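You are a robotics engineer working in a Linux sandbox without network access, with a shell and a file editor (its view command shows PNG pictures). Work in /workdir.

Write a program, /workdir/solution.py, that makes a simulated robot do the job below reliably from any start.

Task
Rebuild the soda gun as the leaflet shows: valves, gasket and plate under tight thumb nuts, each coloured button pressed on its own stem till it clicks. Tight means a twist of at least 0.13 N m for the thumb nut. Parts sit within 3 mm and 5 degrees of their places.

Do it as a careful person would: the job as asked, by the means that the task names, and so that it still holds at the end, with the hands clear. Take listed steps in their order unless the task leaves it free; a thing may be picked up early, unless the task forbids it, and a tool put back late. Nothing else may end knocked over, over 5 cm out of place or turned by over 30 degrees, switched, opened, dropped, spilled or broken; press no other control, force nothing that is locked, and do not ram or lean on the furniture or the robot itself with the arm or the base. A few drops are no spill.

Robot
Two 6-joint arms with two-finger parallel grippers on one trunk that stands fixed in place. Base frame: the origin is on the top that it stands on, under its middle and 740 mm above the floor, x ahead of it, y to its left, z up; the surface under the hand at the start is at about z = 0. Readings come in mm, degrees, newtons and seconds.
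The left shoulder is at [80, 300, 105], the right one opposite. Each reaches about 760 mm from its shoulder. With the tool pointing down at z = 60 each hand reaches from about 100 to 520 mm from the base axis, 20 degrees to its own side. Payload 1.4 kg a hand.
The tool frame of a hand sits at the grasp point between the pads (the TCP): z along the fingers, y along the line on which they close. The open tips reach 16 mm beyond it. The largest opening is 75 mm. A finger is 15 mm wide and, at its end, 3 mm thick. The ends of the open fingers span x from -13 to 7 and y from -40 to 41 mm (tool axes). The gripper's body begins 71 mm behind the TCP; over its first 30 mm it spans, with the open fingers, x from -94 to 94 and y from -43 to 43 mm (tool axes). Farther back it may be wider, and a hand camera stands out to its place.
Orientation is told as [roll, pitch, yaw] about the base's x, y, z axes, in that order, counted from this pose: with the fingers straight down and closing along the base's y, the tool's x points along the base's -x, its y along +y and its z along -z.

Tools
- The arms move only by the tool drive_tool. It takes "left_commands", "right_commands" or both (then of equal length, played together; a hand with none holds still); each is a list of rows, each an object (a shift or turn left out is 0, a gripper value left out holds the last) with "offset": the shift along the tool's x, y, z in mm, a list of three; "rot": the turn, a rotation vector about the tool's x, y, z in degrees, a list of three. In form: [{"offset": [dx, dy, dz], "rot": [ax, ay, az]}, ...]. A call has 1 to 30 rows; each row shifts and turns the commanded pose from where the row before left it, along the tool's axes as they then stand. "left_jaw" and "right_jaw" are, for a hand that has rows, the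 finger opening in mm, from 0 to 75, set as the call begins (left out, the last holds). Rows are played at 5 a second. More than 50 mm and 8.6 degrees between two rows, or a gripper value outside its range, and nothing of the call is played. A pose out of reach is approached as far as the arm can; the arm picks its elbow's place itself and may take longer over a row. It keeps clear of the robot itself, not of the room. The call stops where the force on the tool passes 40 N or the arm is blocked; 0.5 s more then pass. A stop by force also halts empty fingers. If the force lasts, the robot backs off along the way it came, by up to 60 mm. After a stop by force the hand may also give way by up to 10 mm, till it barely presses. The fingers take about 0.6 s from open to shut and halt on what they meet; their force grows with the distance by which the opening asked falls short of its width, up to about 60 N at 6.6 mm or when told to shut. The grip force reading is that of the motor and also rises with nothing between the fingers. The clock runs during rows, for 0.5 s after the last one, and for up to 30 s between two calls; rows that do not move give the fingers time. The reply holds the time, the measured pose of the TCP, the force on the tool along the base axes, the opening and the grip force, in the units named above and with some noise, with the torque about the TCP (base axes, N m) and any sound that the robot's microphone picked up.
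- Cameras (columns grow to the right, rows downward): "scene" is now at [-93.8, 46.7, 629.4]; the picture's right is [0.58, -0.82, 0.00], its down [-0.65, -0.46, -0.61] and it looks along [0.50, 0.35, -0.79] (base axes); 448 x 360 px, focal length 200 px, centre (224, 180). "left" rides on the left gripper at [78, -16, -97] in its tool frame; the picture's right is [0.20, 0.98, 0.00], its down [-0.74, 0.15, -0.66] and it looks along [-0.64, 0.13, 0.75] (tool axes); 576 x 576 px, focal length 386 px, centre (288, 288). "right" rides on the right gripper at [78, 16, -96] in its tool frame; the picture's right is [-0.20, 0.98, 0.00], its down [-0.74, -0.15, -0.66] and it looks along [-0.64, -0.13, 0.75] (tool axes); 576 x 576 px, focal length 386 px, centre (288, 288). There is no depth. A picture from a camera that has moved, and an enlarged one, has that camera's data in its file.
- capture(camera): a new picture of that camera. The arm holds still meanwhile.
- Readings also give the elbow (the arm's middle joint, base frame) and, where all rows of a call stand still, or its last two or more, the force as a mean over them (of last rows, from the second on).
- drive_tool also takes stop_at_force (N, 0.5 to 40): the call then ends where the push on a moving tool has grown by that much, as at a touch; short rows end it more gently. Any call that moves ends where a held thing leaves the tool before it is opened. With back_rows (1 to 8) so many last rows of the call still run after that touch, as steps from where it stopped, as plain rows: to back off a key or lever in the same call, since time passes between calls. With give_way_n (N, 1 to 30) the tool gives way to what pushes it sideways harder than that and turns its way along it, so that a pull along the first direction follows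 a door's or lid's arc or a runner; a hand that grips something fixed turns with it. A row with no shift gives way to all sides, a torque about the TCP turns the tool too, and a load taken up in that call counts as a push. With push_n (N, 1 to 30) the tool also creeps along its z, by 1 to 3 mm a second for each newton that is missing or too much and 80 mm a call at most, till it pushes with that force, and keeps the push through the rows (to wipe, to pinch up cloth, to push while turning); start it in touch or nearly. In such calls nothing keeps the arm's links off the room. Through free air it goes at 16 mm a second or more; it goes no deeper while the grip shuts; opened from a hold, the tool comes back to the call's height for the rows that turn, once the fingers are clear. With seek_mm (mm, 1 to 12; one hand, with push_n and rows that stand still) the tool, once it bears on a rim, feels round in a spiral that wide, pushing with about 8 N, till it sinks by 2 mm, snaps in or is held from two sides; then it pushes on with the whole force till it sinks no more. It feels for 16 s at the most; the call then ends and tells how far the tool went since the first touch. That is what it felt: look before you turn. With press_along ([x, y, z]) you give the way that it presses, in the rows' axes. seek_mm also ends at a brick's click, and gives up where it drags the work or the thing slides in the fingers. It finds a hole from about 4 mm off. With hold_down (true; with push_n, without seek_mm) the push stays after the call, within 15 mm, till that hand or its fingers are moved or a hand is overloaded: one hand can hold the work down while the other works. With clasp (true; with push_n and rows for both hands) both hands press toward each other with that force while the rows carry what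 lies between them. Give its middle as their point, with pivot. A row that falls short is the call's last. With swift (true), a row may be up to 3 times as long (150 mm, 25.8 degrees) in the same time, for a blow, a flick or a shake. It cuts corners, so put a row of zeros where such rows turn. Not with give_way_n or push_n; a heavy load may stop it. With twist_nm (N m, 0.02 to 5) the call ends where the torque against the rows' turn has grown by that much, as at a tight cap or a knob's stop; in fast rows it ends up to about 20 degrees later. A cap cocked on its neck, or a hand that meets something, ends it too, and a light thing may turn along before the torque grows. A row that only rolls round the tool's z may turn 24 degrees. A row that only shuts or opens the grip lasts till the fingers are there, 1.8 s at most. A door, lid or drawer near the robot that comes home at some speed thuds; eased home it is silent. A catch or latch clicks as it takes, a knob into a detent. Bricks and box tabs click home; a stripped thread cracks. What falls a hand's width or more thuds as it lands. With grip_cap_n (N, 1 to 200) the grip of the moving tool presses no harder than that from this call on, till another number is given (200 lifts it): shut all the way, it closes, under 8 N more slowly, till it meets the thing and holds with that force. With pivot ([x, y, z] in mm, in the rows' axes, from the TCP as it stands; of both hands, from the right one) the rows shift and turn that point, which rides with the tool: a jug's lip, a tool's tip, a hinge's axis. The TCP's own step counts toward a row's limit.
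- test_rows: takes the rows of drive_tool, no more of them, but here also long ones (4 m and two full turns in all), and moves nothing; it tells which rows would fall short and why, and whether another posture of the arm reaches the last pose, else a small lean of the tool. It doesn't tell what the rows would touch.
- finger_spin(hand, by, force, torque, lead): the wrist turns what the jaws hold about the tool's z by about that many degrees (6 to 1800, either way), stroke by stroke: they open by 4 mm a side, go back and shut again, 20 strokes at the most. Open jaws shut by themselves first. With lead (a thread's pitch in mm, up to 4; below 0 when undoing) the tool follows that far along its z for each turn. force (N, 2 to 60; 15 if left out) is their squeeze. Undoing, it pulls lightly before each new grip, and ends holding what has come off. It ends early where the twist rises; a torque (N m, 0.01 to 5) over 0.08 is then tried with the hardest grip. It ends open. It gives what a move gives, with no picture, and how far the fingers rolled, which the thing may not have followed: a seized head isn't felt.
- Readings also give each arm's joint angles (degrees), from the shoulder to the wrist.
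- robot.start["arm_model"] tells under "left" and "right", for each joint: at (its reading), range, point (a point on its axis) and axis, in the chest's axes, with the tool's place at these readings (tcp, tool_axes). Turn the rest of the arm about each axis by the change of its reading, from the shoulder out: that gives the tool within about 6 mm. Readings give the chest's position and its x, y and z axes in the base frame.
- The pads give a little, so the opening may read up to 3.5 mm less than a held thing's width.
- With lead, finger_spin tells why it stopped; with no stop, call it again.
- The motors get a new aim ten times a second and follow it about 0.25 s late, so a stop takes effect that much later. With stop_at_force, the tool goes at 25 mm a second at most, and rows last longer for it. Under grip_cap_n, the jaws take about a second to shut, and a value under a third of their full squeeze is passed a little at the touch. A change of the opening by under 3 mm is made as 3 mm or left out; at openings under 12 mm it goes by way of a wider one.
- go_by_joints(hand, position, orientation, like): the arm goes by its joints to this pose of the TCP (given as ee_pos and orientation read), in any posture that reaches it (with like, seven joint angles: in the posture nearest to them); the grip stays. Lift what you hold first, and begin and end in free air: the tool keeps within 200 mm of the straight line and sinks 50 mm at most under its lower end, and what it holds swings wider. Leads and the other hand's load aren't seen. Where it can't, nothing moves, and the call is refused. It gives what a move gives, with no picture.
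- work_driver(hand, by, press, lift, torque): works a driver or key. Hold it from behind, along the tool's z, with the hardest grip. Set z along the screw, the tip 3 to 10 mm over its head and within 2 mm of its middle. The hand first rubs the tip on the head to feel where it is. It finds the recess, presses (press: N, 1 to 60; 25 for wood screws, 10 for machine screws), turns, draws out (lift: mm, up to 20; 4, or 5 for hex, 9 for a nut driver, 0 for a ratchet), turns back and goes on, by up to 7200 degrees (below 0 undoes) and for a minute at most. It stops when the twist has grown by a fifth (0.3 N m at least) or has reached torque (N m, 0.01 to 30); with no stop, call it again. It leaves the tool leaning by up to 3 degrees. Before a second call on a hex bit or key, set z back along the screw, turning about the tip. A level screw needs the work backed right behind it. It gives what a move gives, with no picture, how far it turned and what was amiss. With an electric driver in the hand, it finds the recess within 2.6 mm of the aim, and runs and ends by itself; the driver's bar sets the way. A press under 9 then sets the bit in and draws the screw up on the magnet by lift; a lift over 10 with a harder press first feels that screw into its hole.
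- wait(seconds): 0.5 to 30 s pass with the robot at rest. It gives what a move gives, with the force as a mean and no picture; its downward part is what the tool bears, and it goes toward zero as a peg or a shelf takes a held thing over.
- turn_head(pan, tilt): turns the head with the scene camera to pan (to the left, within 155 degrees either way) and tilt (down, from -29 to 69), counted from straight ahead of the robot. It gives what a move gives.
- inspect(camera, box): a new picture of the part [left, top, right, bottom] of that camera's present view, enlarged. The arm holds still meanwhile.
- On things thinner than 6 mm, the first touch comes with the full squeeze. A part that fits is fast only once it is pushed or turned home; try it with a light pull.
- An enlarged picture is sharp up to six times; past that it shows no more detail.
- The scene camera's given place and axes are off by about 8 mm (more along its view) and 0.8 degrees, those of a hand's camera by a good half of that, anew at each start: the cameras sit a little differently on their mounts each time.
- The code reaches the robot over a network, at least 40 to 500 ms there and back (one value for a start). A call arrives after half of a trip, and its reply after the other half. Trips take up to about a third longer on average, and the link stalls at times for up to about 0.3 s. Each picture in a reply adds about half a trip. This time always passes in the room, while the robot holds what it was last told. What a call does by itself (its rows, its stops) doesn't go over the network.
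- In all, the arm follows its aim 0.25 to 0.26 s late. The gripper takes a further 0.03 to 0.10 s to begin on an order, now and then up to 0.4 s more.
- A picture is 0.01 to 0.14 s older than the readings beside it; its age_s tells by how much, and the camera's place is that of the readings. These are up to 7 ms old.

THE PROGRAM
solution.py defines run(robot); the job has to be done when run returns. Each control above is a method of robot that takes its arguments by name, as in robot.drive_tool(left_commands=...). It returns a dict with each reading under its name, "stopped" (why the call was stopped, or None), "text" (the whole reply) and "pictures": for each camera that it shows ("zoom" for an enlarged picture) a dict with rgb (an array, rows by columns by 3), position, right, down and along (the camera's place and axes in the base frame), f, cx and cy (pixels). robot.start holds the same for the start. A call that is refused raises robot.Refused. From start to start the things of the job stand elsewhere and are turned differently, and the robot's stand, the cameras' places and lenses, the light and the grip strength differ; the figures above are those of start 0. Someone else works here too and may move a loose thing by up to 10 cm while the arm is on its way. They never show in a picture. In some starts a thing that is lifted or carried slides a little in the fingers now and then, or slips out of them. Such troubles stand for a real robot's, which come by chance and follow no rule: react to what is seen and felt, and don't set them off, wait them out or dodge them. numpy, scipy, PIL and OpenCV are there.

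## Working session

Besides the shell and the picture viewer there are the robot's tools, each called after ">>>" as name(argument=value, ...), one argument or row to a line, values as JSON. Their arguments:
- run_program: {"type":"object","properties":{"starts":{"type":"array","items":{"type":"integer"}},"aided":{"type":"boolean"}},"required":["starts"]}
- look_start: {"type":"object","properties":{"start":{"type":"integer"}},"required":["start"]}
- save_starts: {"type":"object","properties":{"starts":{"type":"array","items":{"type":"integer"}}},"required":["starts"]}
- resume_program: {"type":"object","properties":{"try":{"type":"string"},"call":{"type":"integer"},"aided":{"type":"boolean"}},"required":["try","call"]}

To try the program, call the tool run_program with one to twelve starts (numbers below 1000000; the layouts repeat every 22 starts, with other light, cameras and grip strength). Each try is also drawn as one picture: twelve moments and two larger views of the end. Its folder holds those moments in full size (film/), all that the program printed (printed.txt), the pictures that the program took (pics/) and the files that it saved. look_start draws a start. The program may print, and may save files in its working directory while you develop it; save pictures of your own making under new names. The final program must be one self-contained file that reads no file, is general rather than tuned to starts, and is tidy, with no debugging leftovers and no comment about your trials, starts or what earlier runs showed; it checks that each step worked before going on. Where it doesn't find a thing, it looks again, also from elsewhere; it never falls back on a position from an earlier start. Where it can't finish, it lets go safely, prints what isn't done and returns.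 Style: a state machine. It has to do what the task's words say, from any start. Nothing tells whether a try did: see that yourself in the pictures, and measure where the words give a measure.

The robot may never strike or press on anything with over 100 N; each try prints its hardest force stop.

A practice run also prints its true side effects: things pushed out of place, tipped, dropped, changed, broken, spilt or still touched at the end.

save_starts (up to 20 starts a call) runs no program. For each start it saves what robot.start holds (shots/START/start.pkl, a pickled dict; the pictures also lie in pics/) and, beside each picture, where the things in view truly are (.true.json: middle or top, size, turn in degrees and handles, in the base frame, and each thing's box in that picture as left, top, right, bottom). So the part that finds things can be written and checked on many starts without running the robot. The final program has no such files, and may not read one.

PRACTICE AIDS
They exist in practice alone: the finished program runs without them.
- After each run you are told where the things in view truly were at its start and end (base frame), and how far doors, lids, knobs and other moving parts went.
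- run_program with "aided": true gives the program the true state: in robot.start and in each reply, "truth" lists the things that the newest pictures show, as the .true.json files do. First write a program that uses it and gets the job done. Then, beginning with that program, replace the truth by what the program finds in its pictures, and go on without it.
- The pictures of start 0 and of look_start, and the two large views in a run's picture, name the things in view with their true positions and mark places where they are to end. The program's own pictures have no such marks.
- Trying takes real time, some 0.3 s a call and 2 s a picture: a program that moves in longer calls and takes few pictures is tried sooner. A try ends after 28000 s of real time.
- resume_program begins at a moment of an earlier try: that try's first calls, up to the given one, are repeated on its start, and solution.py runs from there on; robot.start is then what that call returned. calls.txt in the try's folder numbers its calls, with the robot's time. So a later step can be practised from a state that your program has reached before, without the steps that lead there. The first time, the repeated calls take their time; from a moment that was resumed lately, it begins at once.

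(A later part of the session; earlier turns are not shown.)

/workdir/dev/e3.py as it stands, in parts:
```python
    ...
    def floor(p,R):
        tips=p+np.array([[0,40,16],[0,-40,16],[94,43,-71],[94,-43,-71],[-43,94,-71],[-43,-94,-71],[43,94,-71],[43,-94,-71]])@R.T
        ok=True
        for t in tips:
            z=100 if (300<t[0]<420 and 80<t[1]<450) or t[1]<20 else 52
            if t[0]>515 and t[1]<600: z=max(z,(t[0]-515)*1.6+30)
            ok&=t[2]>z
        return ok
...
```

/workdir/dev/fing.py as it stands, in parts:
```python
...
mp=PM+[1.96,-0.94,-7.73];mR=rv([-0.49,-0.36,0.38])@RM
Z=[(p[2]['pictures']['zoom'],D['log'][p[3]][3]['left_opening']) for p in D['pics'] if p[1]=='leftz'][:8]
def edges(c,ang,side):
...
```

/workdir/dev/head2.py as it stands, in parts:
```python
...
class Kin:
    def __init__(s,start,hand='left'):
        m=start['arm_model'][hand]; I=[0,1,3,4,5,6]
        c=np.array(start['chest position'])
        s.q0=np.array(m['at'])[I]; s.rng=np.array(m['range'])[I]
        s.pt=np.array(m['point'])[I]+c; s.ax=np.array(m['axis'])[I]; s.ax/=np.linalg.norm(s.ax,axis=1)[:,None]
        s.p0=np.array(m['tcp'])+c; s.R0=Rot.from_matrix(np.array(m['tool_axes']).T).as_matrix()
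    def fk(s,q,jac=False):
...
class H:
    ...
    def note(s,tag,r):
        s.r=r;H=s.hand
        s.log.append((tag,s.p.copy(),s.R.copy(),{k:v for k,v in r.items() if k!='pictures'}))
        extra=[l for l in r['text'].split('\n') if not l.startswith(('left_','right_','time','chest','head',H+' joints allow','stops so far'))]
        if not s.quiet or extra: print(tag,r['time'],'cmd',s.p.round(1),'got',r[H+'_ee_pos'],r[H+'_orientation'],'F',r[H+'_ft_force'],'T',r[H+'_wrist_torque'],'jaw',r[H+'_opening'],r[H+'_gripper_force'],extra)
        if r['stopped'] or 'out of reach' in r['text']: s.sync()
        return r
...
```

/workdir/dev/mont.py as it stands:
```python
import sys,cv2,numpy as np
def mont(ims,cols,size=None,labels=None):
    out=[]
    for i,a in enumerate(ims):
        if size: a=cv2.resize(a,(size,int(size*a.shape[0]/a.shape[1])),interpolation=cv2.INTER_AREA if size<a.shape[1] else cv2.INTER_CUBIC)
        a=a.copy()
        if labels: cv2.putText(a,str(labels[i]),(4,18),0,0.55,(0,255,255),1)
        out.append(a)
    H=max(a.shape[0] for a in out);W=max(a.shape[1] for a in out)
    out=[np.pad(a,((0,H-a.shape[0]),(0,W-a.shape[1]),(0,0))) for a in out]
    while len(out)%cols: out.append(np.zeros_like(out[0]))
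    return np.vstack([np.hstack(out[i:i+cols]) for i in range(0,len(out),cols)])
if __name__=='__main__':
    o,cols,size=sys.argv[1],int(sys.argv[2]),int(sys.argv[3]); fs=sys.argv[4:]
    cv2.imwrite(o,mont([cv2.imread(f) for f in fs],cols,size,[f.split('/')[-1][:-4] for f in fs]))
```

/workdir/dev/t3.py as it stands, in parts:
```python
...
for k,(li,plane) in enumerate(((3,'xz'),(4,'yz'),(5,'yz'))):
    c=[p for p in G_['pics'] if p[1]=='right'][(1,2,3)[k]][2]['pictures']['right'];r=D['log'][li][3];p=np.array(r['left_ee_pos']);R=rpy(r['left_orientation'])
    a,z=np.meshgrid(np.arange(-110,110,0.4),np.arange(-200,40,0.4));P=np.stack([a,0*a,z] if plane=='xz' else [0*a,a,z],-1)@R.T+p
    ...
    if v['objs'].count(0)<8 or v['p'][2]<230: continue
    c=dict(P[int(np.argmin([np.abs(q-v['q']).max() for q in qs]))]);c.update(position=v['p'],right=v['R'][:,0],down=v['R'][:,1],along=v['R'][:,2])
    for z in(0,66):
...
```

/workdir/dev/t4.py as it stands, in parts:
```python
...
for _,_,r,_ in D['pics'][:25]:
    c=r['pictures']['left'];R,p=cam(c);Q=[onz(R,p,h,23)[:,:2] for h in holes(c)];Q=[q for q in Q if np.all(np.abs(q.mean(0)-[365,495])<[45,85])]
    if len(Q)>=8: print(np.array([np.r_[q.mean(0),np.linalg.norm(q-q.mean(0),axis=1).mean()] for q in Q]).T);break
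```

```bash
mkdir -p /workdir/src && cd /workdir/src && cat > a_geometry.py <<'EOF'
"""Rebuilds the soda gun with the left arm: valves, gasket, plate, thumb nuts and buttons.

Lengths are in mm, angles in degrees and poses are 4 x 4 matrices. The arm's readings are some
millimetres and degrees off, so the program first calibrates arm and hand camera on the holes of
the gun, the gasket and the plate. All places are then told in that calibrated frame, in which
the table is the plane z = 0.
"""
import itertools
from dataclasses import dataclass, field

import cv2
import numpy as np
from scipy import ndimage
from scipy.optimize import least_squares
from scipy.spatial.transform import Rotation

# ---------------------------------------------------------------------------------- geometry

UP = np.array([0.0, 0.0, 1.0])
FINGERS_DOWN = np.diag([-1.0, 1.0, -1.0])


def turn(vector):
    """The rotation matrix of a rotation vector."""
    return cv2.Rodrigues(np.radians(np.array(vector, float)))[0]


def turn_of(rotation):
    """The rotation vector of a rotation matrix."""
    return Rotation.from_matrix(rotation).as_rotvec(degrees=True)


def frame(rotation=None, origin=(0, 0, 0)):
    pose = np.eye(4)
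    pose[:3, 3] = origin
    if rotation is not None:
        pose[:3, :3] = rotation
    return pose


def flat_frame(x, y, yaw, z=0.0):
    return frame(turn(UP * yaw), (x, y, z))


def inverse(pose):
    return frame(pose[:3, :3].T, -pose[:3, :3].T @ pose[:3, 3])


def carried(pose, points):
    """Points of the pose's frame, told in the frame that the pose is told in."""
    return np.asarray(points, float) @ pose[:3, :3].T + pose[:3, 3]


def shifted(pose, offset):
    return frame(pose[:3, :3], pose[:3, 3] + offset)


def turned(pose, vector, pivot):
    rotation = turn(vector)
    return frame(rotation @ pose[:3, :3], pivot + rotation @ (pose[:3, 3] - pivot))


def tool_pose(point, yaw, pitch=0.0):
    """A pose of the tool. A negative pitch swings the fingers away from the camera's side."""
    return frame(turn(UP * yaw) @ turn([0, pitch, 0]) @ FINGERS_DOWN, point)


def bearing(vector):
    return np.degrees(np.arctan2(vector[1], vector[0]))


def heading(angle):
    return np.array([np.cos(np.radians(angle)), np.sin(np.radians(angle)), 0.0])


def wrapped(angle, period=360):
    return (angle + period / 2) % period - period / 2


def length(vectors):
    return np.linalg.norm(vectors, axis=-1)


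def unit(vectors):
    return vectors / (length(vectors)[..., None] + 1e-12)


class Trouble(Exception):
    """A step has not worked."""


EOF
cat > b_arm.py <<'EOF'
# --------------------------------------------------------------------------------------- arm

class Arm:
    """The left arm's kinematics, and the errors that lie between its readings and the truth."""

    JOINTS = [0, 1, 3, 4, 5, 6]
    PLAY_WIDTH = 0.12
    # Each group of errors: what to expect, and how far off that may be.
    ERRORS = {
        "mount shift": ([0, 0, 0], [4, 4, 5]),
        "mount turn": ([0, 0, 0], [0.5, 0.5, 0.5]),
        "offset": ([0, 0, 0, 0, 0, 0], [0.01, 0.6, 0.6, 3, 2, 2]),
        "sag": ([0, 0.11, 0.24, 0.17, 0.47, 0], [0.01, 0.08, 0.1, 0.1, 0.2, 0.01]),
        "play": ([0.12, 0, 0, 0, 0.05, 0.03], [0.05, 0.02, 0.02, 0.02, 0.04, 0.04]),
        "base tilt": ([0, 0], [0.5, 0.8]),
        "base height": ([0], [4]),
    }

    def __init__(self, start):
        model = start["arm_model"]["left"]
        chest = frame(np.array(start["chest axes"]).T, start["chest position"])
        self.home = np.array(model["at"])[self.JOINTS]
        self.limits = np.array(model["range"], float)[self.JOINTS]
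        self.points = carried(chest, model["point"])[self.JOINTS]
        self.axes = unit(np.array(model["axis"])[self.JOINTS] @ chest[:3, :3].T)
        self.tool = chest @ frame(turn(turn_of(np.array(model["tool_axes"]).T)), model["tcp"])
        self.foot = self.points[0] * [1, 1, 0]
        self.given_mount = inverse(read_pose(start)) @ camera_pose(start["pictures"]["left"])
        self.expected, self.spread = (
            np.concatenate([group[k] for group in self.ERRORS.values()]) for k in (0, 1))
        self.set_errors(self.expected)

    def set_errors(self, values):
        self.values = np.array(values, float)
        ends = np.cumsum([len(group[0]) for group in self.ERRORS.values()])
        self.error = error = dict(zip(self.ERRORS, np.split(self.values, ends[:-1])))
        self.mount = shifted(turned(self.given_mount, error["mount turn"], self.given_mount[:3, 3]),
                             error["mount shift"])
        self.base = shifted(turned(frame(), [*error["base tilt"], 0], self.foot),
                            UP * error["base height"])

    def chain(self, joints):
        """The tool's pose, and a point and the axis of each joint."""
        pose, points, axes = frame(), [], []
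        for point, axis, angle in zip(self.points, self.axes, joints - self.home):
            points.append(carried(pose, point))
            axes.append(pose[:3, :3] @ axis)
            rotation = turn(axis * angle)
            pose = pose @ frame(rotation, point - rotation @ point)
        return pose @ self.tool, np.array(points), np.array(axes)

    def pose(self, joints):
        return self.chain(joints)[0]

    def azimuth(self, point):
        return bearing(point - self.foot)

    def solve(self, pose):
        """The joint angles that give the pose, or None if it is too far away."""
        azimuth = self.azimuth(carried(pose, [-44, 0, -131]))
        spin = wrapped(bearing(pose[:3, 1]) - 90 - azimuth)
        joints = np.array([-azimuth, 26, 90, 60, 90, spin])
        for _ in range(25):
            now, points, axes = self.chain(joints)
            miss = np.r_[pose[:3, 3] - now[:3, 3], turn_of(pose[:3, :3] @ now[:3, :3].T)]
            if np.abs(miss).max() < 2e-3:
                return joints
            slope = np.vstack([np.radians(np.cross(axes, now[:3, 3] - points).T), axes.T])
            step = np.linalg.solve(slope.T @ slope + 1e-3 * np.eye(6), slope.T @ miss)
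            joints = joints + step * min(1, 25 / np.abs(step).max())
        return None

    def bend(self, joints, slack):
        """By how much the links stand off the motors' readings."""
        tool, points, axes = self.chain(joints)
        hand = carried(tool, [0, 0, -110])
        weights = [hand, 0.45 * points[2] + 0.25 * points[3] + 0.3 * hand,
                   (points[3] + hand) / 2, hand, hand, points[5]]
        levers = np.sum(np.cross(weights - points, -UP) * axes, axis=1) / 100
        return self.error["offset"] + self.error["sag"] * levers - self.error["play"] * slack

    def true_pose(self, joints, slack):
        return self.base @ self.pose(joints + self.bend(joints, slack))

    def joints_for(self, pose, slack=0.0, margin=2.0):
        """The readings at which the tool truly has that pose, or None if it is out of reach."""
        links = self.solve(inverse(self.base) @ pose)
        if links is None:
            return None
        joints = links - self.bend(links - self.error["offset"], slack)
        inside = (joints > self.limits[:, 0] + margin) & (joints < self.limits[:, 1] - margin)
        return joints if inside.all() and joints[2] > 12 else None

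    def within_reach(self, pose):
        """The pose, with the fingers swung outward as far as the reach demands."""
        across = np.cross(heading(self.azimuth(pose[:3, 3])), UP)
        for lean in range(0, 60, 3):
            leaning = turned(pose, across * lean, pose[:3, 3])
            if self.joints_for(leaning) is not None:
                return leaning
        raise Trouble("a place is out of reach")


def read_pose(reply):
    rotation = Rotation.from_euler("xyz", reply["left_orientation"], degrees=True).as_matrix()
    return frame(rotation @ FINGERS_DOWN, reply["left_ee_pos"])


def camera_pose(picture):
    axes = np.array([picture["right"], picture["down"], picture["along"]]).T
    return frame(turn(turn_of(axes)), picture["position"])


class Hand:
    """Moves the left hand to true poses and takes its camera's pictures."""

    ROW_SHIFT, ROW_TURN, ROWS = 45.0, 8.0, 30
    TRAVEL_HEIGHT = 145.0

    def __init__(self, robot):
        self.robot = robot
        self.arm = Arm(robot.start)
        self.reply = robot.start
        self.joints = self.arm.solve(read_pose(robot.start))
        self.command = self.joints
        self.slack = np.zeros(6)

    @property
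    def pose(self):
        return self.arm.true_pose(self.joints, self.slack)

    @property
    def opening(self):
        return self.reply["left_opening"]

    def update(self, reading):
        joints = self.arm.solve(reading)
        self.slack = np.clip(self.slack + (joints - self.joints) / Arm.PLAY_WIDTH, -1, 1)
        self.joints = joints

    def note(self, reply, command=None):
        """Takes in a reply. Without a command, the robot is taken to aim where it stands."""
        self.reply = reply
        self.update(read_pose(reply))
        self.command = self.joints if command is None else command
        return reply

    def rows(self, path):
        """The rows that lead through these joint angles, each with the angles that it ends at."""
        rows, start = [], self.command
        for goal in path:
            for count in itertools.count(1):
                stages = np.linspace(start, goal, count + 1)
                poses = [self.arm.pose(joints) for joints in stages]
                steps = [inverse(a) @ b for a, b in zip(poses, poses[1:])]
                leg = [{"offset": s[:3, 3].tolist(), "rot": turn_of(s[:3, :3]).tolist()}
                       for s in steps]
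                if all(length(row["offset"]) < self.ROW_SHIFT and length(row["rot"]) < self.ROW_TURN
                       for row in leg):
                    break
            rows += zip(leg, stages[1:])
            start = goal
        return rows

    def play(self, path, **options):
        """Drives through these joint angles. Tells whether it got to the end."""
        rows = self.rows(path)
        for first in range(0, len(rows), self.ROWS):
            batch = rows[first:first + self.ROWS]
            reply = self.robot.drive_tool(left_commands=[row for row, _ in batch], **options)
            cut = bool(reply["stopped"]) or "out of reach" in reply["text"]
            self.note(reply, None if cut or "push_n" in options else batch[-1][1])
            if cut:
                return False
        return True

    def joints_for(self, pose):
        joints = self.arm.joints_for(pose, self.slack, margin=0.3)
        if joints is None:
            raise Trouble("a place is out of reach")
        return joints

    def straight(self, start, goal, step):
        """The joint angles along a straight line."""
        shift = goal[:3, 3] - start[:3, 3]
        swing = turn_of(goal[:3, :3] @ start[:3, :3].T)
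        count = int(max(1, np.ceil(length(shift) / step), np.ceil(length(swing) / 7)))
        return [self.joints_for(shifted(turned(start, swing * part, start[:3, 3]), shift * part))
                for part in np.arange(1, count + 1) / count]

    def climb(self, pose, height):
        """The joint angles on the way straight up from a pose to that height."""
        rise = max(height - pose[2, 3], 0)
        heights = np.linspace(0, rise, int(np.ceil(rise / 30)) + 1)
        return [self.joints_for(self.arm.within_reach(shifted(pose, UP * h))) for h in heights]

    def route(self, goal, height=TRAVEL_HEIGHT):
        """The joint angles on the way up, across and down to the goal."""
        up, down = self.climb(self.pose, height), self.climb(goal, height)[::-1]
        count = int(np.ceil(np.abs(up[-1] - down[0]).max() / 6))
        across = [self.climb(self.arm.true_pose(joints, self.slack), height)[-1]
                  for joints in np.linspace(up[-1], down[0], count + 1)[1:-1]]
        return up[1:] + across + down[:-1] + [self.joints_for(goal)]

    def travel(self, goal, height=TRAVEL_HEIGHT, **options):
        path = self.route(goal, height)
        if not self.play(path + path[-1:], **options):
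            raise Trouble("the arm was held up on its way")

    def move(self, goal, step=20.0, rest=1, **options):
        """Goes straight to the goal. Tells whether it got there without a stop."""
        path = self.straight(self.pose, goal, step)
        return self.play(path + path[-1:] * rest, **options)

    def jaw(self, opening, rest=3, **options):
        self.play([self.command] * rest, left_jaw=opening, **options)
        return self.opening

    def look(self, point=None, width=None):
        """A picture; given a point, an enlarged one of that many mm around it."""
        if point is None:
            picture = self.robot.capture(camera="left")["pictures"]["left"]
        else:
            whole = self.robot.start["pictures"]["left"]
            size = whole["rgb"].shape[1::-1]
            seen = carried(inverse(self.pose @ self.arm.mount), point)
            half = np.clip(whole["f"] * width / 2 / max(seen[2], 1), min(size) / 12, min(size) / 2)
            middle = seen[:2] / max(seen[2], 1) * whole["f"] + [whole["cx"], whole["cy"]]
            middle = np.clip(middle, half, np.subtract(size, half))
            corner = np.floor(middle - half).astype(int).tolist()
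            box = corner + [value + int(2 * half) for value in corner]
            picture = self.robot.inspect(camera="left", box=box)["pictures"]["zoom"]
        self.update(camera_pose(picture) @ inverse(self.arm.given_mount))
        return View(picture, self.arm, self.joints, self.slack, self.opening)


EOF
cat > c_view.py <<'EOF'
# ---------------------------------------------------------------------------------- pictures

class View:
    """A picture of the hand camera, with the place that it was truly taken from."""

    def __init__(self, picture, arm, joints, slack, opening):
        self.rgb = np.asarray(picture["rgb"], np.uint8)
        self.focal = picture["f"]
        self.centre = np.array([picture["cx"], picture["cy"]]) - 0.5
        self.joints, self.slack, self.opening = joints, slack, opening
        self.place(arm)

    def place(self, arm):
        self.tool = arm.true_pose(self.joints, self.slack)
        self.camera = self.tool @ arm.mount
        self.eye = self.camera[:3, 3]

    def pixels(self, points):
        seen = (np.asarray(points, float) - self.eye) @ self.camera[:3, :3]
        return seen[..., :2] / np.maximum(seen[..., 2:], 1) * self.focal + self.centre

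    def sights(self, pixels):
        """The directions, in the camera's axes, in which these pixels look."""
        flat = (np.asarray(pixels, float) - self.centre) / self.focal
        return np.concatenate([flat, np.ones_like(flat[..., :1])], axis=-1)

    def on_level(self, pixels, height):
        rays = self.sights(pixels) @ self.camera[:3, :3].T
        return self.eye + rays * (height - self.eye[2]) / np.minimum(rays[..., 2:], -1e-3)

    def scale(self, point):
        """Pixels per mm at that point."""
        return self.focal / np.maximum((point - self.eye) @ self.camera[:3, 2], 1)

    def inside(self, pixels, margin=2):
        size = np.array(self.rgb.shape[1::-1])
        return np.all((pixels >= margin) & (pixels <= size - 1 - margin), axis=-1)


def sample(image, pixels):
    """The picture's values at these places between its pixels."""
    pixels = np.asarray(pixels, np.float32)
    flat = pixels.reshape(-1, 2)
    padded = np.pad(flat, ((0, -len(flat) % 1024), (0, 0))).reshape(-1, 1024, 2)
    values = cv2.remap(np.asarray(image, np.float32), padded, None, cv2.INTER_LINEAR,
                       borderMode=cv2.BORDER_REPLICATE)
    return values.reshape(-1, *image.shape[2:])[:len(flat)].reshape(
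        pixels.shape[:-1] + image.shape[2:])


def peak_places(profiles, steps):
    """Where each row has its peak, between the steps."""
    k = np.clip(profiles.argmax(axis=1), 1, len(steps) - 2)
    before, at, after = (profiles[np.arange(len(k)), k + d] for d in (-1, 0, 1))
    between = np.clip(0.5 * (before - after) / np.minimum(before - 2 * at + after, -1e-9), -1, 1)
    return steps[k] + between * (steps[1] - steps[0])


def ellipse_of(points):
    """The best ellipse's middle, half axes and directions, and how far the points stray from it."""
    middle, size, angle = cv2.fitEllipse(points.astype(np.float32))
    half, axes = np.maximum(np.array(size) / 2, 0.1), turn(UP * angle)[:2, :2]
    stray = (length((points - middle) @ axes / half) - 1).std() * half.min()
    return np.array(middle), half, axes, stray


def circle_of(points):
    """The middle and radius of the best circle through points of one level."""
    flat = points[:, :2] - points[0, :2]
    fit = np.linalg.lstsq(np.c_[2 * flat, np.ones(len(flat))], (flat ** 2).sum(1), rcond=None)[0]
    return points[0] + [fit[0], fit[1], 0], length(flat - fit[:2]).mean()


def hole_rims(view, widest=45):
    """The rims of all round, dark holes, as pixels."""
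    red = view.rgb[..., 0].astype(np.float32)
    smooth = cv2.GaussianBlur(red, (0, 0), 0.8)
    around = cv2.morphologyEx(smooth, cv2.MORPH_CLOSE, np.ones((widest, widest), np.uint8))
    ring = np.array([heading(angle)[:2] for angle in np.arange(32) * 360 / 32])
    steps = np.arange(-2.5, 3.6, 0.25)
    rims = []
    for share in (0.3, 0.55, 0.75):
        dark = cv2.morphologyEx((smooth < share * around).astype(np.uint8), cv2.MORPH_OPEN,
                                np.ones((2, 2), np.uint8))
        for outline in cv2.findContours(dark, cv2.RETR_LIST, cv2.CHAIN_APPROX_NONE)[0]:
            points = outline[:, 0].astype(float)
            if not (14 < len(points) < 4.5 * widest and view.inside(points).all()):
                continue
            middle, half, axes, stray = ellipse_of(points)
            if not (stray < 0.5 + half.min() / 100 and half.min() > 2
                    and half.max() < 2.6 * half.min()):
                continue
            points, normals = middle + (ring * half) @ axes.T, unit((ring / half) @ axes.T)
            profiles = sample(red, points[:, None] + normals[:, None] * steps[:, None])
            slopes = ndimage.gaussian_filter1d(profiles, 2, axis=1, order=1, mode="nearest")
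            points = points + normals * peak_places(slopes, steps)[:, None]
            middle, half, _, stray = ellipse_of(points)
            if stray < 0.3 + half.min() / 100 and all(length(middle - rim.mean(0)) > 4 for rim in rims):
                rims.append(points)
    return rims


BORES = np.array([[x, y, 0] for x in (15, -15) for y in (42, 14, -14, -42)], float)
STUDS = np.array([[0, 76, 0], [0, -76, 0]], float)


@dataclass
class Panel:
    """A flat thing that is known by its holes. Its own y runs along its length."""
    name: str
    holes: np.ndarray
    radius: float
    top: float
    steadiness: float
    pose: np.ndarray = None

    def circles(self, view, rims):
        """The middles of those rims that can be holes of this thing."""
        middles = []
        for rim in rims:
            middle, radius = circle_of(view.on_level(rim, self.top))
            around = view.pixels(middle + 1.6 * (view.on_level(rim, self.top) - middle))
            red, green, _ = np.median(sample(view.rgb, around), axis=0)
            if 0.55 < radius / self.radius < 1.3 and (red > 1.6 * green) == (self.name == "gasket"):
                middles.append(middle)
        return np.array(middles).reshape(-1, 3)

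    def match(self, middles, within=np.inf):
        """Pairs of a hole and its middle, for the best fitting pose that near to the known one."""
        best, rival = [], 0
        pitch = length(self.holes[0] - self.holes[1])
        for a, b in itertools.combinations(middles, 2):
            if abs(length(a - b) / pitch - 1) > 0.1:
                continue
            rotation = turn(UP * wrapped(bearing(a - b) - 90, 180))
            for hole in self.holes[:8]:
                pose = frame(rotation, a - rotation @ hole)
                if self.pose is not None and length((pose - self.pose)[:2, 3]) > within:
                    continue
                gaps = length(middles[:, None] - carried(pose, self.holes))
                pairs = [(self.holes[k], m) for k, m, gap in
                         zip(gaps.argmin(1), middles, gaps.min(1)) if gap < 4]
                if len(pairs) > len(best):
                    best = pairs
        return best


def pose_from(pairs):
    """The flat pose that brings the first points of the pairs onto the second ones."""
    own, seen = (np.array(points) for points in zip(*pairs))
    a, b = own - own.mean(0), seen - seen.mean(0)
    rotation = turn(UP * bearing([np.sum(a * b), np.cross(a, b)[:, 2].sum()]))
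    return frame(rotation, seen.mean(0) - rotation @ own.mean(0))


def fingertip(view, side):
    """The pixel of a fingertip that stands out against the table, or None."""
    rgb = cv2.GaussianBlur(view.rgb.astype(np.float32), (0, 0), 1.0)
    expected = carried(view.tool, fingertip_place(side, view.opening))
    ahead = unit(view.pixels(expected + view.tool[:3, 2]) - view.pixels(expected))
    level = cv2.threshold(rgb[..., 2].astype(np.uint8), 0, 1, cv2.THRESH_OTSU)[0]
    labels, _ = ndimage.label(rgb[..., 2] < level)
    if not labels[-1].any():
        return None
    finger = labels == np.bincount(labels[-1][labels[-1] > 0]).argmax()
    points = np.argwhere(finger)[:, ::-1].astype(float)
    depth = ((points @ ahead).max() - points @ ahead) / view.scale(expected)
    tip = points[depth < 0.4].mean(0)
    width = np.ptp(points[depth < 3] @ [ahead[1], -ahead[0]]) / view.scale(expected)
    return tip if 2.5 < width < 6 and view.inside(tip, 20) else None


def fingertip_place(side, opening):
    return np.array([6.0, side * (opening / 2 + 1.9), 14.6])


def calibrate(arm, panels, sightings, tips):
    """Fits the arm's errors and the panels' poses to the holes and fingertips that were seen.

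    A sighting is (view, panel, holes, sights); a tip is (place on the hand, sight).
    """
    def apply(values):
        arm.set_errors(values[:len(arm.expected)])
        for panel, flat in zip(panels, values[len(arm.expected):].reshape(-1, 3)):
            panel.pose = flat_frame(*flat, panel.top)

    def misses(values):
        apply(values)
        result = []
        for view in {sighting[0]: None for sighting in sightings}:
            view.place(arm)
        for view, panel, holes, sights in sightings:
            seen = carried(inverse(view.camera) @ panel.pose, holes)
            miss = seen[:, :2] - sights[:, :2] * seen[:, 2:]
            result += [(miss - miss.mean(0)).ravel() / panel.steadiness, miss.mean(0) / 0.25]
        for place, sight in tips:
            seen = carried(inverse(arm.mount), place)
            result.append((seen[:2] - sight[:2] * seen[2]) / 0.1)
        result = np.concatenate(result)
        return np.r_[result / (1 + (result / 3) ** 2) ** 0.25, (arm.values - arm.expected) / arm.spread]

    start = np.r_[arm.values, np.ravel([[*p.pose[:2, 3], bearing(p.pose[:3, 0])] for p in panels])]
    fit = least_squares(misses, start, x_scale="jac", max_nfev=25, ftol=1e-4)
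    misses(fit.x)
    return fit


EOF
cat > ../dev/lib.py <<'EOF'
import glob,pickle,sys,os,warnings,time,json
os.chdir('/workdir')
for _f in sorted(glob.glob('/workdir/src/[a-y]_*.py')): exec(compile(open(_f).read(),_f,'exec'))
np.set_printoptions(precision=2,suppress=True,linewidth=200)
from mont import mont
EOF
cat > ../dev/t5.py <<'EOF'
from lib import *
for st in ('006_start0','007_start2','007_start4','007_start8'):
    D=pickle.load(open(f'runs/{st}/data.pkl','rb'));arm=Arm(D['start']);t0=time.time()
    both=np.r_[BORES,STUDS]
    P=[Panel('gun',BORES,5.3,66,.06),Panel('gasket',both,4,14.5,.2),Panel('plate',both,4,16,.2)]
    S=[];prev=arm.home;V=[];hold=[]
    for _,_,r,li in D['pics']:
        c=r['pictures']['left'];q=arm.solve(camera_pose(c)@inverse(arm.given_mount));v=View(c,arm,q,np.clip((q-prev)/.12,-1,1),75);prev=q;V.append(v)
        rims=hole_rims(v);hold.append(rims)
        for p in P:
            m=p.match(p.circles(v,rims))
            if len(m)>=8:
                p.pose=pose_from(m);h,s=map(np.array,zip(*m));S.append((v,p,h,v.sights(v.pixels(s))))
    t1=time.time();f=calibrate(arm,P,S,[]);print(st,[sum(s[1] is p for s in S) for p in P],t1-t0,time.time()-t1,f.nfev,np.median(np.abs(f.fun))*1.48)
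    print({k:v for k,v in arm.error.items()},f.x[-9:]);print('sd',np.sqrt(np.diag(np.linalg.inv(f.jac.T@f.jac))))
    # fingertips from enlarged crops
    T={-1:[],1:[]}
    for v in V:
        v.place(arm)
        for side in T:
            u=(v.pixels(carried(v.tool,fingertip_place(side,75)))-40).astype(int)
            w=View(dict(rgb=cv2.resize(v.rgb[u[1]:u[1]+80,u[0]:u[0]+80],None,fx=5,fy=5,interpolation=cv2.INTER_CUBIC),f=v.focal*5,cx=(288-u[0])*5,cy=(288-u[1])*5),arm,v.joints,v.slack,75)
            t=fingertip(w,side)
            if t is not None: T[side].append(w.sights(t))
    d=[arm.mount[:3,:3]@np.median(T[s],0) for s in T];o=arm.mount[:3,3];print([len(T[s]) for s in T],[np.median(np.abs(T[s]-np.median(T[s],0)),0)[:2]*386 for s in T],[o+k*(6-o[0])/k[0] for k in d])
    for v,rims in zip(V,hold):
        C=np.array([np.r_[circle_of(v.on_level(r,18))[0][:2],circle_of(v.on_level(r,18))[1]] for r in rims]).reshape(-1,3);C=C[(np.abs(C[:,0]-375)<50)&(np.abs(C[:,1]-495)<85)]
        if len(C)>=7: print(C.T);break
EOF
cd /workdir; OMP_NUM_THREADS=1 python3 dev/t5.py
```

```text
006_start0 [10, 1, 4] 2.92720627784729 0.8381729125976562 8 0.8353872020757861
{'mount shift': array([ 1.35, -3.09, -9.54]), 'mount turn': array([-0.48, -0.52,  0.13]), 'offset': array([-0.  , -5.59,  0.2 ,  2.52,  0.7 , -0.48]), 'sag': array([ 0.  ,  0.55, -0.02,  0.03,  0.66, -0.  ]), 'play': array([ 0.07, -0.  ,  0.01, -0.  ,  0.12,  0.05]), 'base tilt': array([0.17, 0.73]), 'base height': array([-19.42])} [345.24 282.4   -1.2  461.09 327.45  -0.45 439.8  100.68   1.71]
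sd [0.36 1.06 0.97 0.08 0.08 0.47 0.01 0.37 0.46 0.44 0.16 0.49 0.01 0.06 0.09 0.09 0.15 0.01 0.02 0.01 0.01 0.02 0.02 0.01 0.13 0.28 1.87 0.91 0.94 0.17 1.03 0.89 0.2  1.16 1.03 0.18]
[16, 4] [array([0.14, 0.11]), array([6.12, 3.45])] [array([  6.  , -40.6 ,  12.11]), array([ 6.  , 32.8 , 14.97])]
007_start2 [15, 7, 2] 2.878777027130127 2.0214760303497314 11 0.44909990893182816
{'mount shift': array([-4.27,  2.77,  1.55]), 'mount turn': array([-0.23, -0.11, -0.13]), 'offset': array([-0.  , -0.88, -0.56, -3.3 ,  0.88,  0.97]), 'sag': array([-0.  ,  0.16,  0.2 ,  0.13,  0.34, -0.  ]), 'play': array([ 0.08,  0.02,  0.01, -0.  ,  0.07,  0.08]), 'base tilt': array([0.08, 0.11]), 'base height': array([-1.67])} [374.04 281.54   0.2  494.74 311.74   1.35 491.87  90.43   7.36]
sd [0.26 0.99 0.54 0.05 0.05 0.47 0.01 0.22 0.28 0.16 0.06 0.47 0.01 0.03 0.08 0.07 0.11 0.01 0.01 0.01 0.01 0.01 0.01 0.01 0.05 0.14 0.85 0.47 0.33 0.06 0.47 0.35 0.07 0.52 0.41 0.1 ]
[19, 4] [array([0.1, 0.1]), array([10.78,  5.44])] [array([  6.  , -39.69,  14.06]), array([ 6.  , 35.71, 22.35])]
007_start4 [30, 23, 15] 2.9472615718841553 2.679377317428589 7 0.3280697031619832
{'mount shift': array([ 0.23, -7.85, -6.53]), 'mount turn': array([0.78, 0.3 , 0.34]), 'offset': array([-0.  ,  0.31, -0.48, -0.3 ,  1.71, -1.25]), 'sag': array([-0.  ,  0.11,  0.19, -0.03,  0.24,  0.  ]), 'play': array([0.11, 0.02, 0.01, 0.01, 0.05, 0.03]), 'base tilt': array([-0.05, -0.92]), 'base height': array([-4.74])} [359.47 285.63   0.51 473.99 346.59   0.49 464.53 135.99   2.17]
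sd [0.24 1.01 0.33 0.03 0.03 0.47 0.01 0.11 0.2  0.09 0.03 0.47 0.01 0.02 0.06 0.05 0.08 0.01 0.   0.01 0.01 0.01 0.01 0.01 0.03 0.07 0.53 0.22 0.17 0.03 0.23 0.19 0.04 0.23 0.2  0.04]
numpy/_core/fromnumeric.py:3860: RuntimeWarning: Mean of empty slice.
  return _methods._mean(a, axis=axis, dtype=dtype,
numpy/_core/_methods.py:144: RuntimeWarning: invalid value encountered in scalar divide
  ret = ret.dtype.type(ret / rcount)
Traceback (most recent call last):
  File "/workdir/dev/t5.py", line 25, in <module>
    d=[arm.mount[:3,:3]@np.median(T[s],0) for s in T];o=arm.mount[:3,3];print([len(T[s]) for s in T],[np.median(np.abs(T[s]-np.median(T[s],0)),0)[:2]*386 for s in T],[o+k*(6-o[0])/k[0] for k in d])
       ~~~~~~~~~~~~~~~~^~~~~~~~~~~~~~~~~~
ValueError: matmul: Input operand 1 does not have enough dimensions (has 0, gufunc core with signature (n?,k),(k,m?)->(n?,m?) requires 1)
```

```bash
cd /workdir && cat > dev/t6.py <<'EOF'
from lib import *
S,V,x=pickle.load(open('out/cal_4.pkl','rb'));D=pickle.load(open('runs/007_start4/data.pkl','rb'));arm=Arm(S)
P=[r['pictures']['left'] for _,_,r,_ in D['pics']];qs=[arm.solve(camera_pose(c)@inverse(arm.given_mount)) for c in P]
ims=[]
for v in V:
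    c=P[int(np.argmin([np.abs(q-v['q']).max() for q in qs]))];w=View(c,arm,v['q'],0,75);w.camera=frame(v['R'],v['p']);w.eye=v['p']
    if not w.inside(w.pixels([[370,450,18],[370,540,18]])).all() or w.pixels([370,495,18])[1]>300: continue
    a,b=np.meshgrid(np.arange(600,390,-.4),np.arange(430,310,-.4));im=sample(w.rgb,w.pixels(np.stack([b,a,0*a+18],-1))).astype(np.uint8)[:,:,::-1].T.copy().transpose(2,1,0).copy()
    im[::50,::3]=(0,255,0);im[::3,::50]=(0,255,0);ims.append(im)
    C=np.array([np.r_[circle_of(w.on_level(r,18))[0][:2],circle_of(w.on_level(r,18))[1]] for r in hole_rims(w)]).reshape(-1,3);C=C[(np.abs(C[:,0]-375)<50)&(np.abs(C[:,1]-495)<85)];print(C.T)
cv2.imwrite('out/a.png',mont(ims[:6],3))
EOF
OMP_NUM_THREADS=1 python3 dev/t6.py
```

```text
[[390.53 390.65 348.6  348.6 ]
 [514.58 474.55 514.54 474.49]
 [  5.76   5.77   5.83   5.86]]
[[348.65 348.51]
 [474.37 514.36]
 [  5.8    5.75]]
[[390.55 390.58 348.61 348.64]
 [514.64 474.64 514.6  474.56]
 [  5.74   5.72   5.82   5.83]]
```

View /workdir/out/a.png

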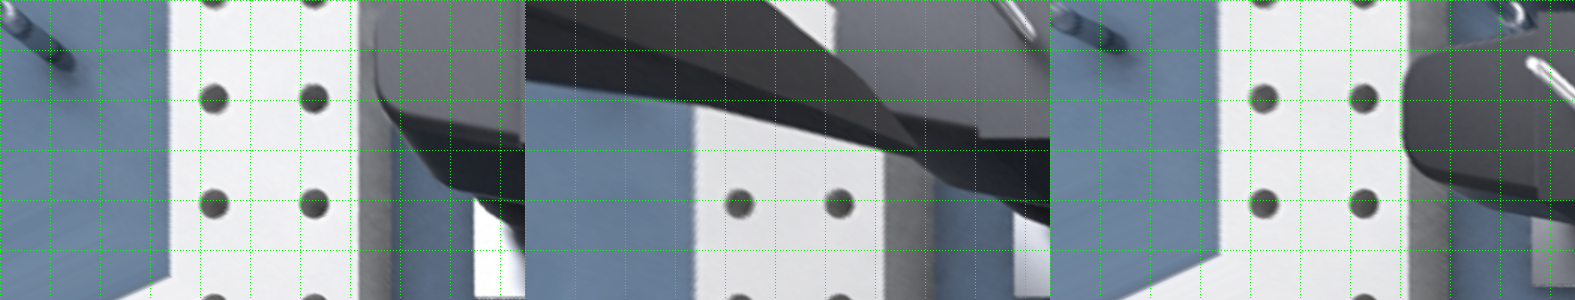

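```bash
cd /workdir && python3 - <<'EOF'
import re
s=open('src/c_view.py').read()
a=s.index('BORES = np.array'); b=s.index('def pose_from')
s=s[:a]+'''def hole_grid(across, along):
    return np.array([[x * across, y * along, 0] for x in (0.5, -0.5) for y in (1.5, 0.5, -0.5, -1.5)])


BORES = hole_grid(30, 28)
STUDS = np.array([[0, 76, 0], [0, -76, 0]], float)


@dataclass(eq=False)
class Panel:
    """A thing that is known by two rows of four holes in its top. Its own y runs along the rows."""
    name: str
    holes: np.ndarray
    radius: float
    size: tuple
    top: float
    steadiness: float
    pose: np.ndarray = None

    def circles(self, view, rims):
        """The middles and radii of those rims that can be holes of this thing."""
        middles, radii = [], []
        for rim in rims:
            points = view.on_level(rim, self.top)
            middle, radius = circle_of(points)
            red, green, _ = np.median(sample(view.rgb, view.pixels(1.6 * points - 0.6 * middle)), axis=0)
            if 0.55 < radius / self.radius < 1.4 and (red > 1.6 * green) == (self.name == "gasket"):
                middles.append(middle)
                radii.append(radius)
        return np.array(middles).reshape(-1, 3), np.array(radii)

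    def discover(self, view, rims):
        """Pairs of a hole and where it is seen, if all eight are; the view may be uncalibrated."""
        middles, radii = self.circles(view, rims)
        along, across = length(self.holes[1] - self.holes[2]), length(self.holes[2] - self.holes[6])
        gaps = length(middles[:, None] - middles)
        for a, b in np.argwhere(np.abs(gaps / along - 1) < 0.2):
            for c in np.flatnonzero(np.abs(gaps[a] / across - 1) < 0.2):
                ahead, aside = middles[b] - middles[a], middles[c] - middles[a]
                if np.cross(unit(ahead), unit(aside))[2] < 0.96:
                    continue
                grid = [middles[a] + i * ahead + j * aside for j in (0, 1) for i in (2, 1, 0, -1)]
                misses = length(np.array(grid)[:, None] - middles)
                found = misses.argmin(axis=1)
                scale = np.sqrt(gaps[a, b] * gaps[a, c] / along / across)
                if (misses.min(axis=1).max() < 3 and abs(np.log(scale)) < 0.17
                        and abs(np.log(np.median(radii[found]) / self.radius / scale)) < 0.15):
                    if self.pose is not None and ahead @ self.pose[:3, 1] < 0:
                        found = found[::-1]
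                    return list(zip(self.holes, middles[found]))
        return []

    def recognise(self, view, rims, within=3.0):
        """Pairs of a hole and where it is seen, for the holes that are about where they were."""
        middles, _ = self.circles(view, rims)
        gaps = length(middles[:, None] - carried(self.pose, self.holes))
        return [(self.holes[gap.argmin()], middle)
                for middle, gap in zip(middles, gaps) if gap.min() < within]

    def sighting(self, view, pairs):
        holes, middles = (np.array(points) for points in zip(*pairs))
        return view, self, holes, view.sights(view.pixels(middles))


'''+s[b:]
a=s.index('def fingertip(view'); b=s.index('def fingertip_place')
s=s[:a]+'''def blueness(rgb):
    return (rgb[..., 2] - rgb[..., 0]) / (rgb[..., 2] + rgb[..., 0] + 10)


def fingertip(view, side):
    """The pixel of a fingertip that stands out against the bare table, or None."""
    rgb = cv2.GaussianBlur(view.rgb.astype(np.float32), (0, 0), 1.0)
    expected = carried(view.tool, fingertip_place(side, view.opening))
    ahead = unit(view.pixels(expected + view.tool[:3, 2]) - view.pixels(expected))
    level = cv2.threshold(rgb[..., 2].astype(np.uint8), 0, 1, cv2.THRESH_OTSU)[0]
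    labels, _ = ndimage.label(rgb[..., 2] < level)
    if not labels[-1].any():
        return None
    finger = labels == np.bincount(labels[-1][labels[-1] > 0]).argmax()
    points = np.argwhere(finger)[:, ::-1].astype(float)
    depth = ((points @ ahead).max() - points @ ahead) / view.scale(expected)
    tip = points[depth < 0.4].mean(0)
    width = np.ptp(points[depth < 3] @ [ahead[1], -ahead[0]]) / view.scale(expected)
    beyond = tip + 2 * view.scale(expected) * (ahead @ [turn(UP * a)[:2, :2] for a in (-80, 0, 80)])
    on_table = np.all(blueness(sample(rgb, beyond)) > blueness(np.median(rgb[finger], axis=0)) + 0.05)
    return tip if on_table and 2.5 < width < 7 and view.inside(tip, 20) else None


'''+s[b:]
open('src/c_view.py','w').write(s)
s=open('dev/t5.py').read()
s=s.replace("P=[Panel('gun',BORES,5.3,66,.06),Panel('gasket',both,4,14.5,.2),Panel('plate',both,4,16,.2)]","P=[Panel('gun',BORES,5.3,0,66,.06),Panel('gasket',both,4,0,14.5,.15),Panel('plate',both,4,0,16,.15),Panel('holder',hole_grid(40,42),5.8,0,18,.15)]")
s=s.replace("""            m=p.match(p.circles(v,rims))
            if len(m)>=8:
                p.pose=pose_from(m);h,s=map(np.array,zip(*m));S.append((v,p,h,v.sights(v.pixels(s))))
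""","""            m=p.discover(v,rims)
            if m: p.pose=pose_from(m);S.append(p.sighting(v,m))
    print([sum(s[1] is p for s in S) for p in P]);P=[p for p in P if p.pose is not None];calibrate(arm,P,S,[]);S=[]
    for v,rims in zip(V,hold):
        v.place(arm);S+=[p.sighting(v,m) for p in P for m in [p.recognise(v,rims)] if len(m)>=3]
""")
s=s[:s.index("    for v,rims in zip(V,hold):\n        C=")].replace("f.x[-9:]","f.x[len(arm.values):]")
open('dev/t5.py','w').write(s)
EOF
OMP_NUM_THREADS=1 python3 dev/t5.py
```

```text
[31, 22, 14, 1]
006_start0 [32, 35, 31, 11] 9.041518211364746 1.9402143955230713 4 0.366024243717113
{'mount shift': array([ 1.72, -1.68, -8.6 ]), 'mount turn': array([-0.48, -0.4 ,  0.  ]), 'offset': array([-0.  ,  0.11, -0.67, -1.06,  0.8 ,  0.69]), 'sag': array([ 0.  ,  0.11,  0.22,  0.09,  0.5 , -0.  ]), 'play': array([0.12, 0.01, 0.01, 0.01, 0.04, 0.02]), 'base tilt': array([ 0.09, -0.64]), 'base height': array([-2.94])} [ 363.84  281.87    0.1   478.91  330.75 -179.11  462.56  102.08    2.95  373.43  497.14   90.11]
sd [0.18 1.02 0.28 0.02 0.03 0.47 0.01 0.08 0.16 0.07 0.02 0.47 0.01 0.01 0.05 0.04 0.06 0.01 0.   0.01 0.   0.   0.   0.   0.02 0.05 0.42 0.14 0.13 0.02 0.15 0.16 0.03 0.16 0.15 0.03 0.18 0.15 0.03]
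[9, 2] [array([0.07, 0.08]), array([0.06, 0.01])] [array([  6.  , -39.15,  14.17]), array([ 6.  , 37.71, 13.38])]
[21, 29, 7, 1]
007_start2 [32, 38, 21, 13] 8.779122114181519 1.938523292541504 4 0.39270106561041357
{'mount shift': array([-4.43,  3.05,  1.19]), 'mount turn': array([-0.19, -0.15, -0.14]), 'offset': array([-0.  ,  0.34, -0.86, -3.46,  0.93,  0.91]), 'sag': array([-0.  ,  0.08,  0.27, -0.01,  0.32,  0.  ]), 'play': array([ 0.11, -0.  ,  0.  , -0.01,  0.05,  0.05]), 'base tilt': array([-0.11, -0.66]), 'base height': array([-1.37])} [ 374.05  282.08    0.15  494.36  312.22 -178.64  491.26   91.51    7.33  383.54  497.58   90.16]
sd [0.16 0.97 0.29 0.02 0.03 0.47 0.01 0.09 0.17 0.08 0.02 0.47 0.01 0.01 0.05 0.05 0.06 0.01 0.   0.01 0.   0.01 0.   0.01 0.02 0.05 0.46 0.16 0.14 0.03 0.16 0.17 0.03 0.2  0.17 0.03 0.18 0.16 0.04]
[8, 3] [array([0.08, 0.04]), array([0.12, 0.04])] [array([  6.  , -39.36,  13.26]), array([ 6.  , 37.68, 13.52])]
[30, 24, 14, 2]
007_start4 [32, 38, 32, 12] 7.489387273788452 2.0090317726135254 4 0.39544641382499995
{'mount shift': array([ 0.37, -7.96, -5.87]), 'mount turn': array([0.77, 0.34, 0.34]), 'offset': array([-0.  ,  0.5 , -0.65, -0.36,  1.7 , -1.24]), 'sag': array([0.  , 0.08, 0.22, 0.05, 0.37, 0.  ]), 'play': array([0.11, 0.02, 0.01, 0.01, 0.05, 0.03]), 'base tilt': array([-0.04, -0.95]), 'base height': array([-3.96])} [ 360.12  285.41    0.51  474.69  346.41 -179.49  465.18  135.83    2.17  368.42  500.68   90.48]
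sd [0.23 1.01 0.27 0.02 0.03 0.47 0.01 0.08 0.17 0.08 0.02 0.47 0.01 0.01 0.05 0.04 0.06 0.01 0.   0.01 0.   0.01 0.   0.   0.02 0.05 0.45 0.16 0.13 0.02 0.16 0.16 0.03 0.18 0.16 0.03 0.18 0.15 0.03]
[4, 4] [array([0.02, 0.03]), array([0.07, 0.21])] [array([  6.  , -38.89,  14.19]), array([ 6.  , 38.4 , 12.99])]
[34, 28, 1, 1]
007_start8 [36, 40, 24, 16] 6.605017185211182 1.9026033878326416 4 0.3724966493996
{'mount shift': array([-3.08, -2.19, -0.76]), 'mount turn': array([0.12, 0.16, 0.21]), 'offset': array([-0.  ,  0.2 , -0.27,  1.1 ,  0.55, -2.02]), 'sag': array([-0.  ,  0.1 ,  0.24,  0.14,  0.52, -0.  ]), 'play': array([0.12, 0.02, 0.01, 0.01, 0.04, 0.02]), 'base tilt': array([ 0.03, -0.79]), 'base height': array([-3.38])} [ 352.53  282.45    0.08  467.52  342.56 -179.93  470.28  105.   -175.62  362.23  497.64   90.04]
sd [0.19 0.98 0.27 0.02 0.03 0.47 0.01 0.08 0.17 0.08 0.02 0.47 0.01 0.01 0.05 0.04 0.06 0.01 0.   0.   0.   0.01 0.   0.   0.02 0.05 0.46 0.16 0.13 0.03 0.16 0.16 0.03 0.21 0.17 0.04 0.17 0.15 0.03]
[4, 3] [array([0.02, 0.08]), array([0.01, 0.07])] [array([  6.  , -38.97,  13.85]), array([ 6.  , 37.9 , 13.08])]
```

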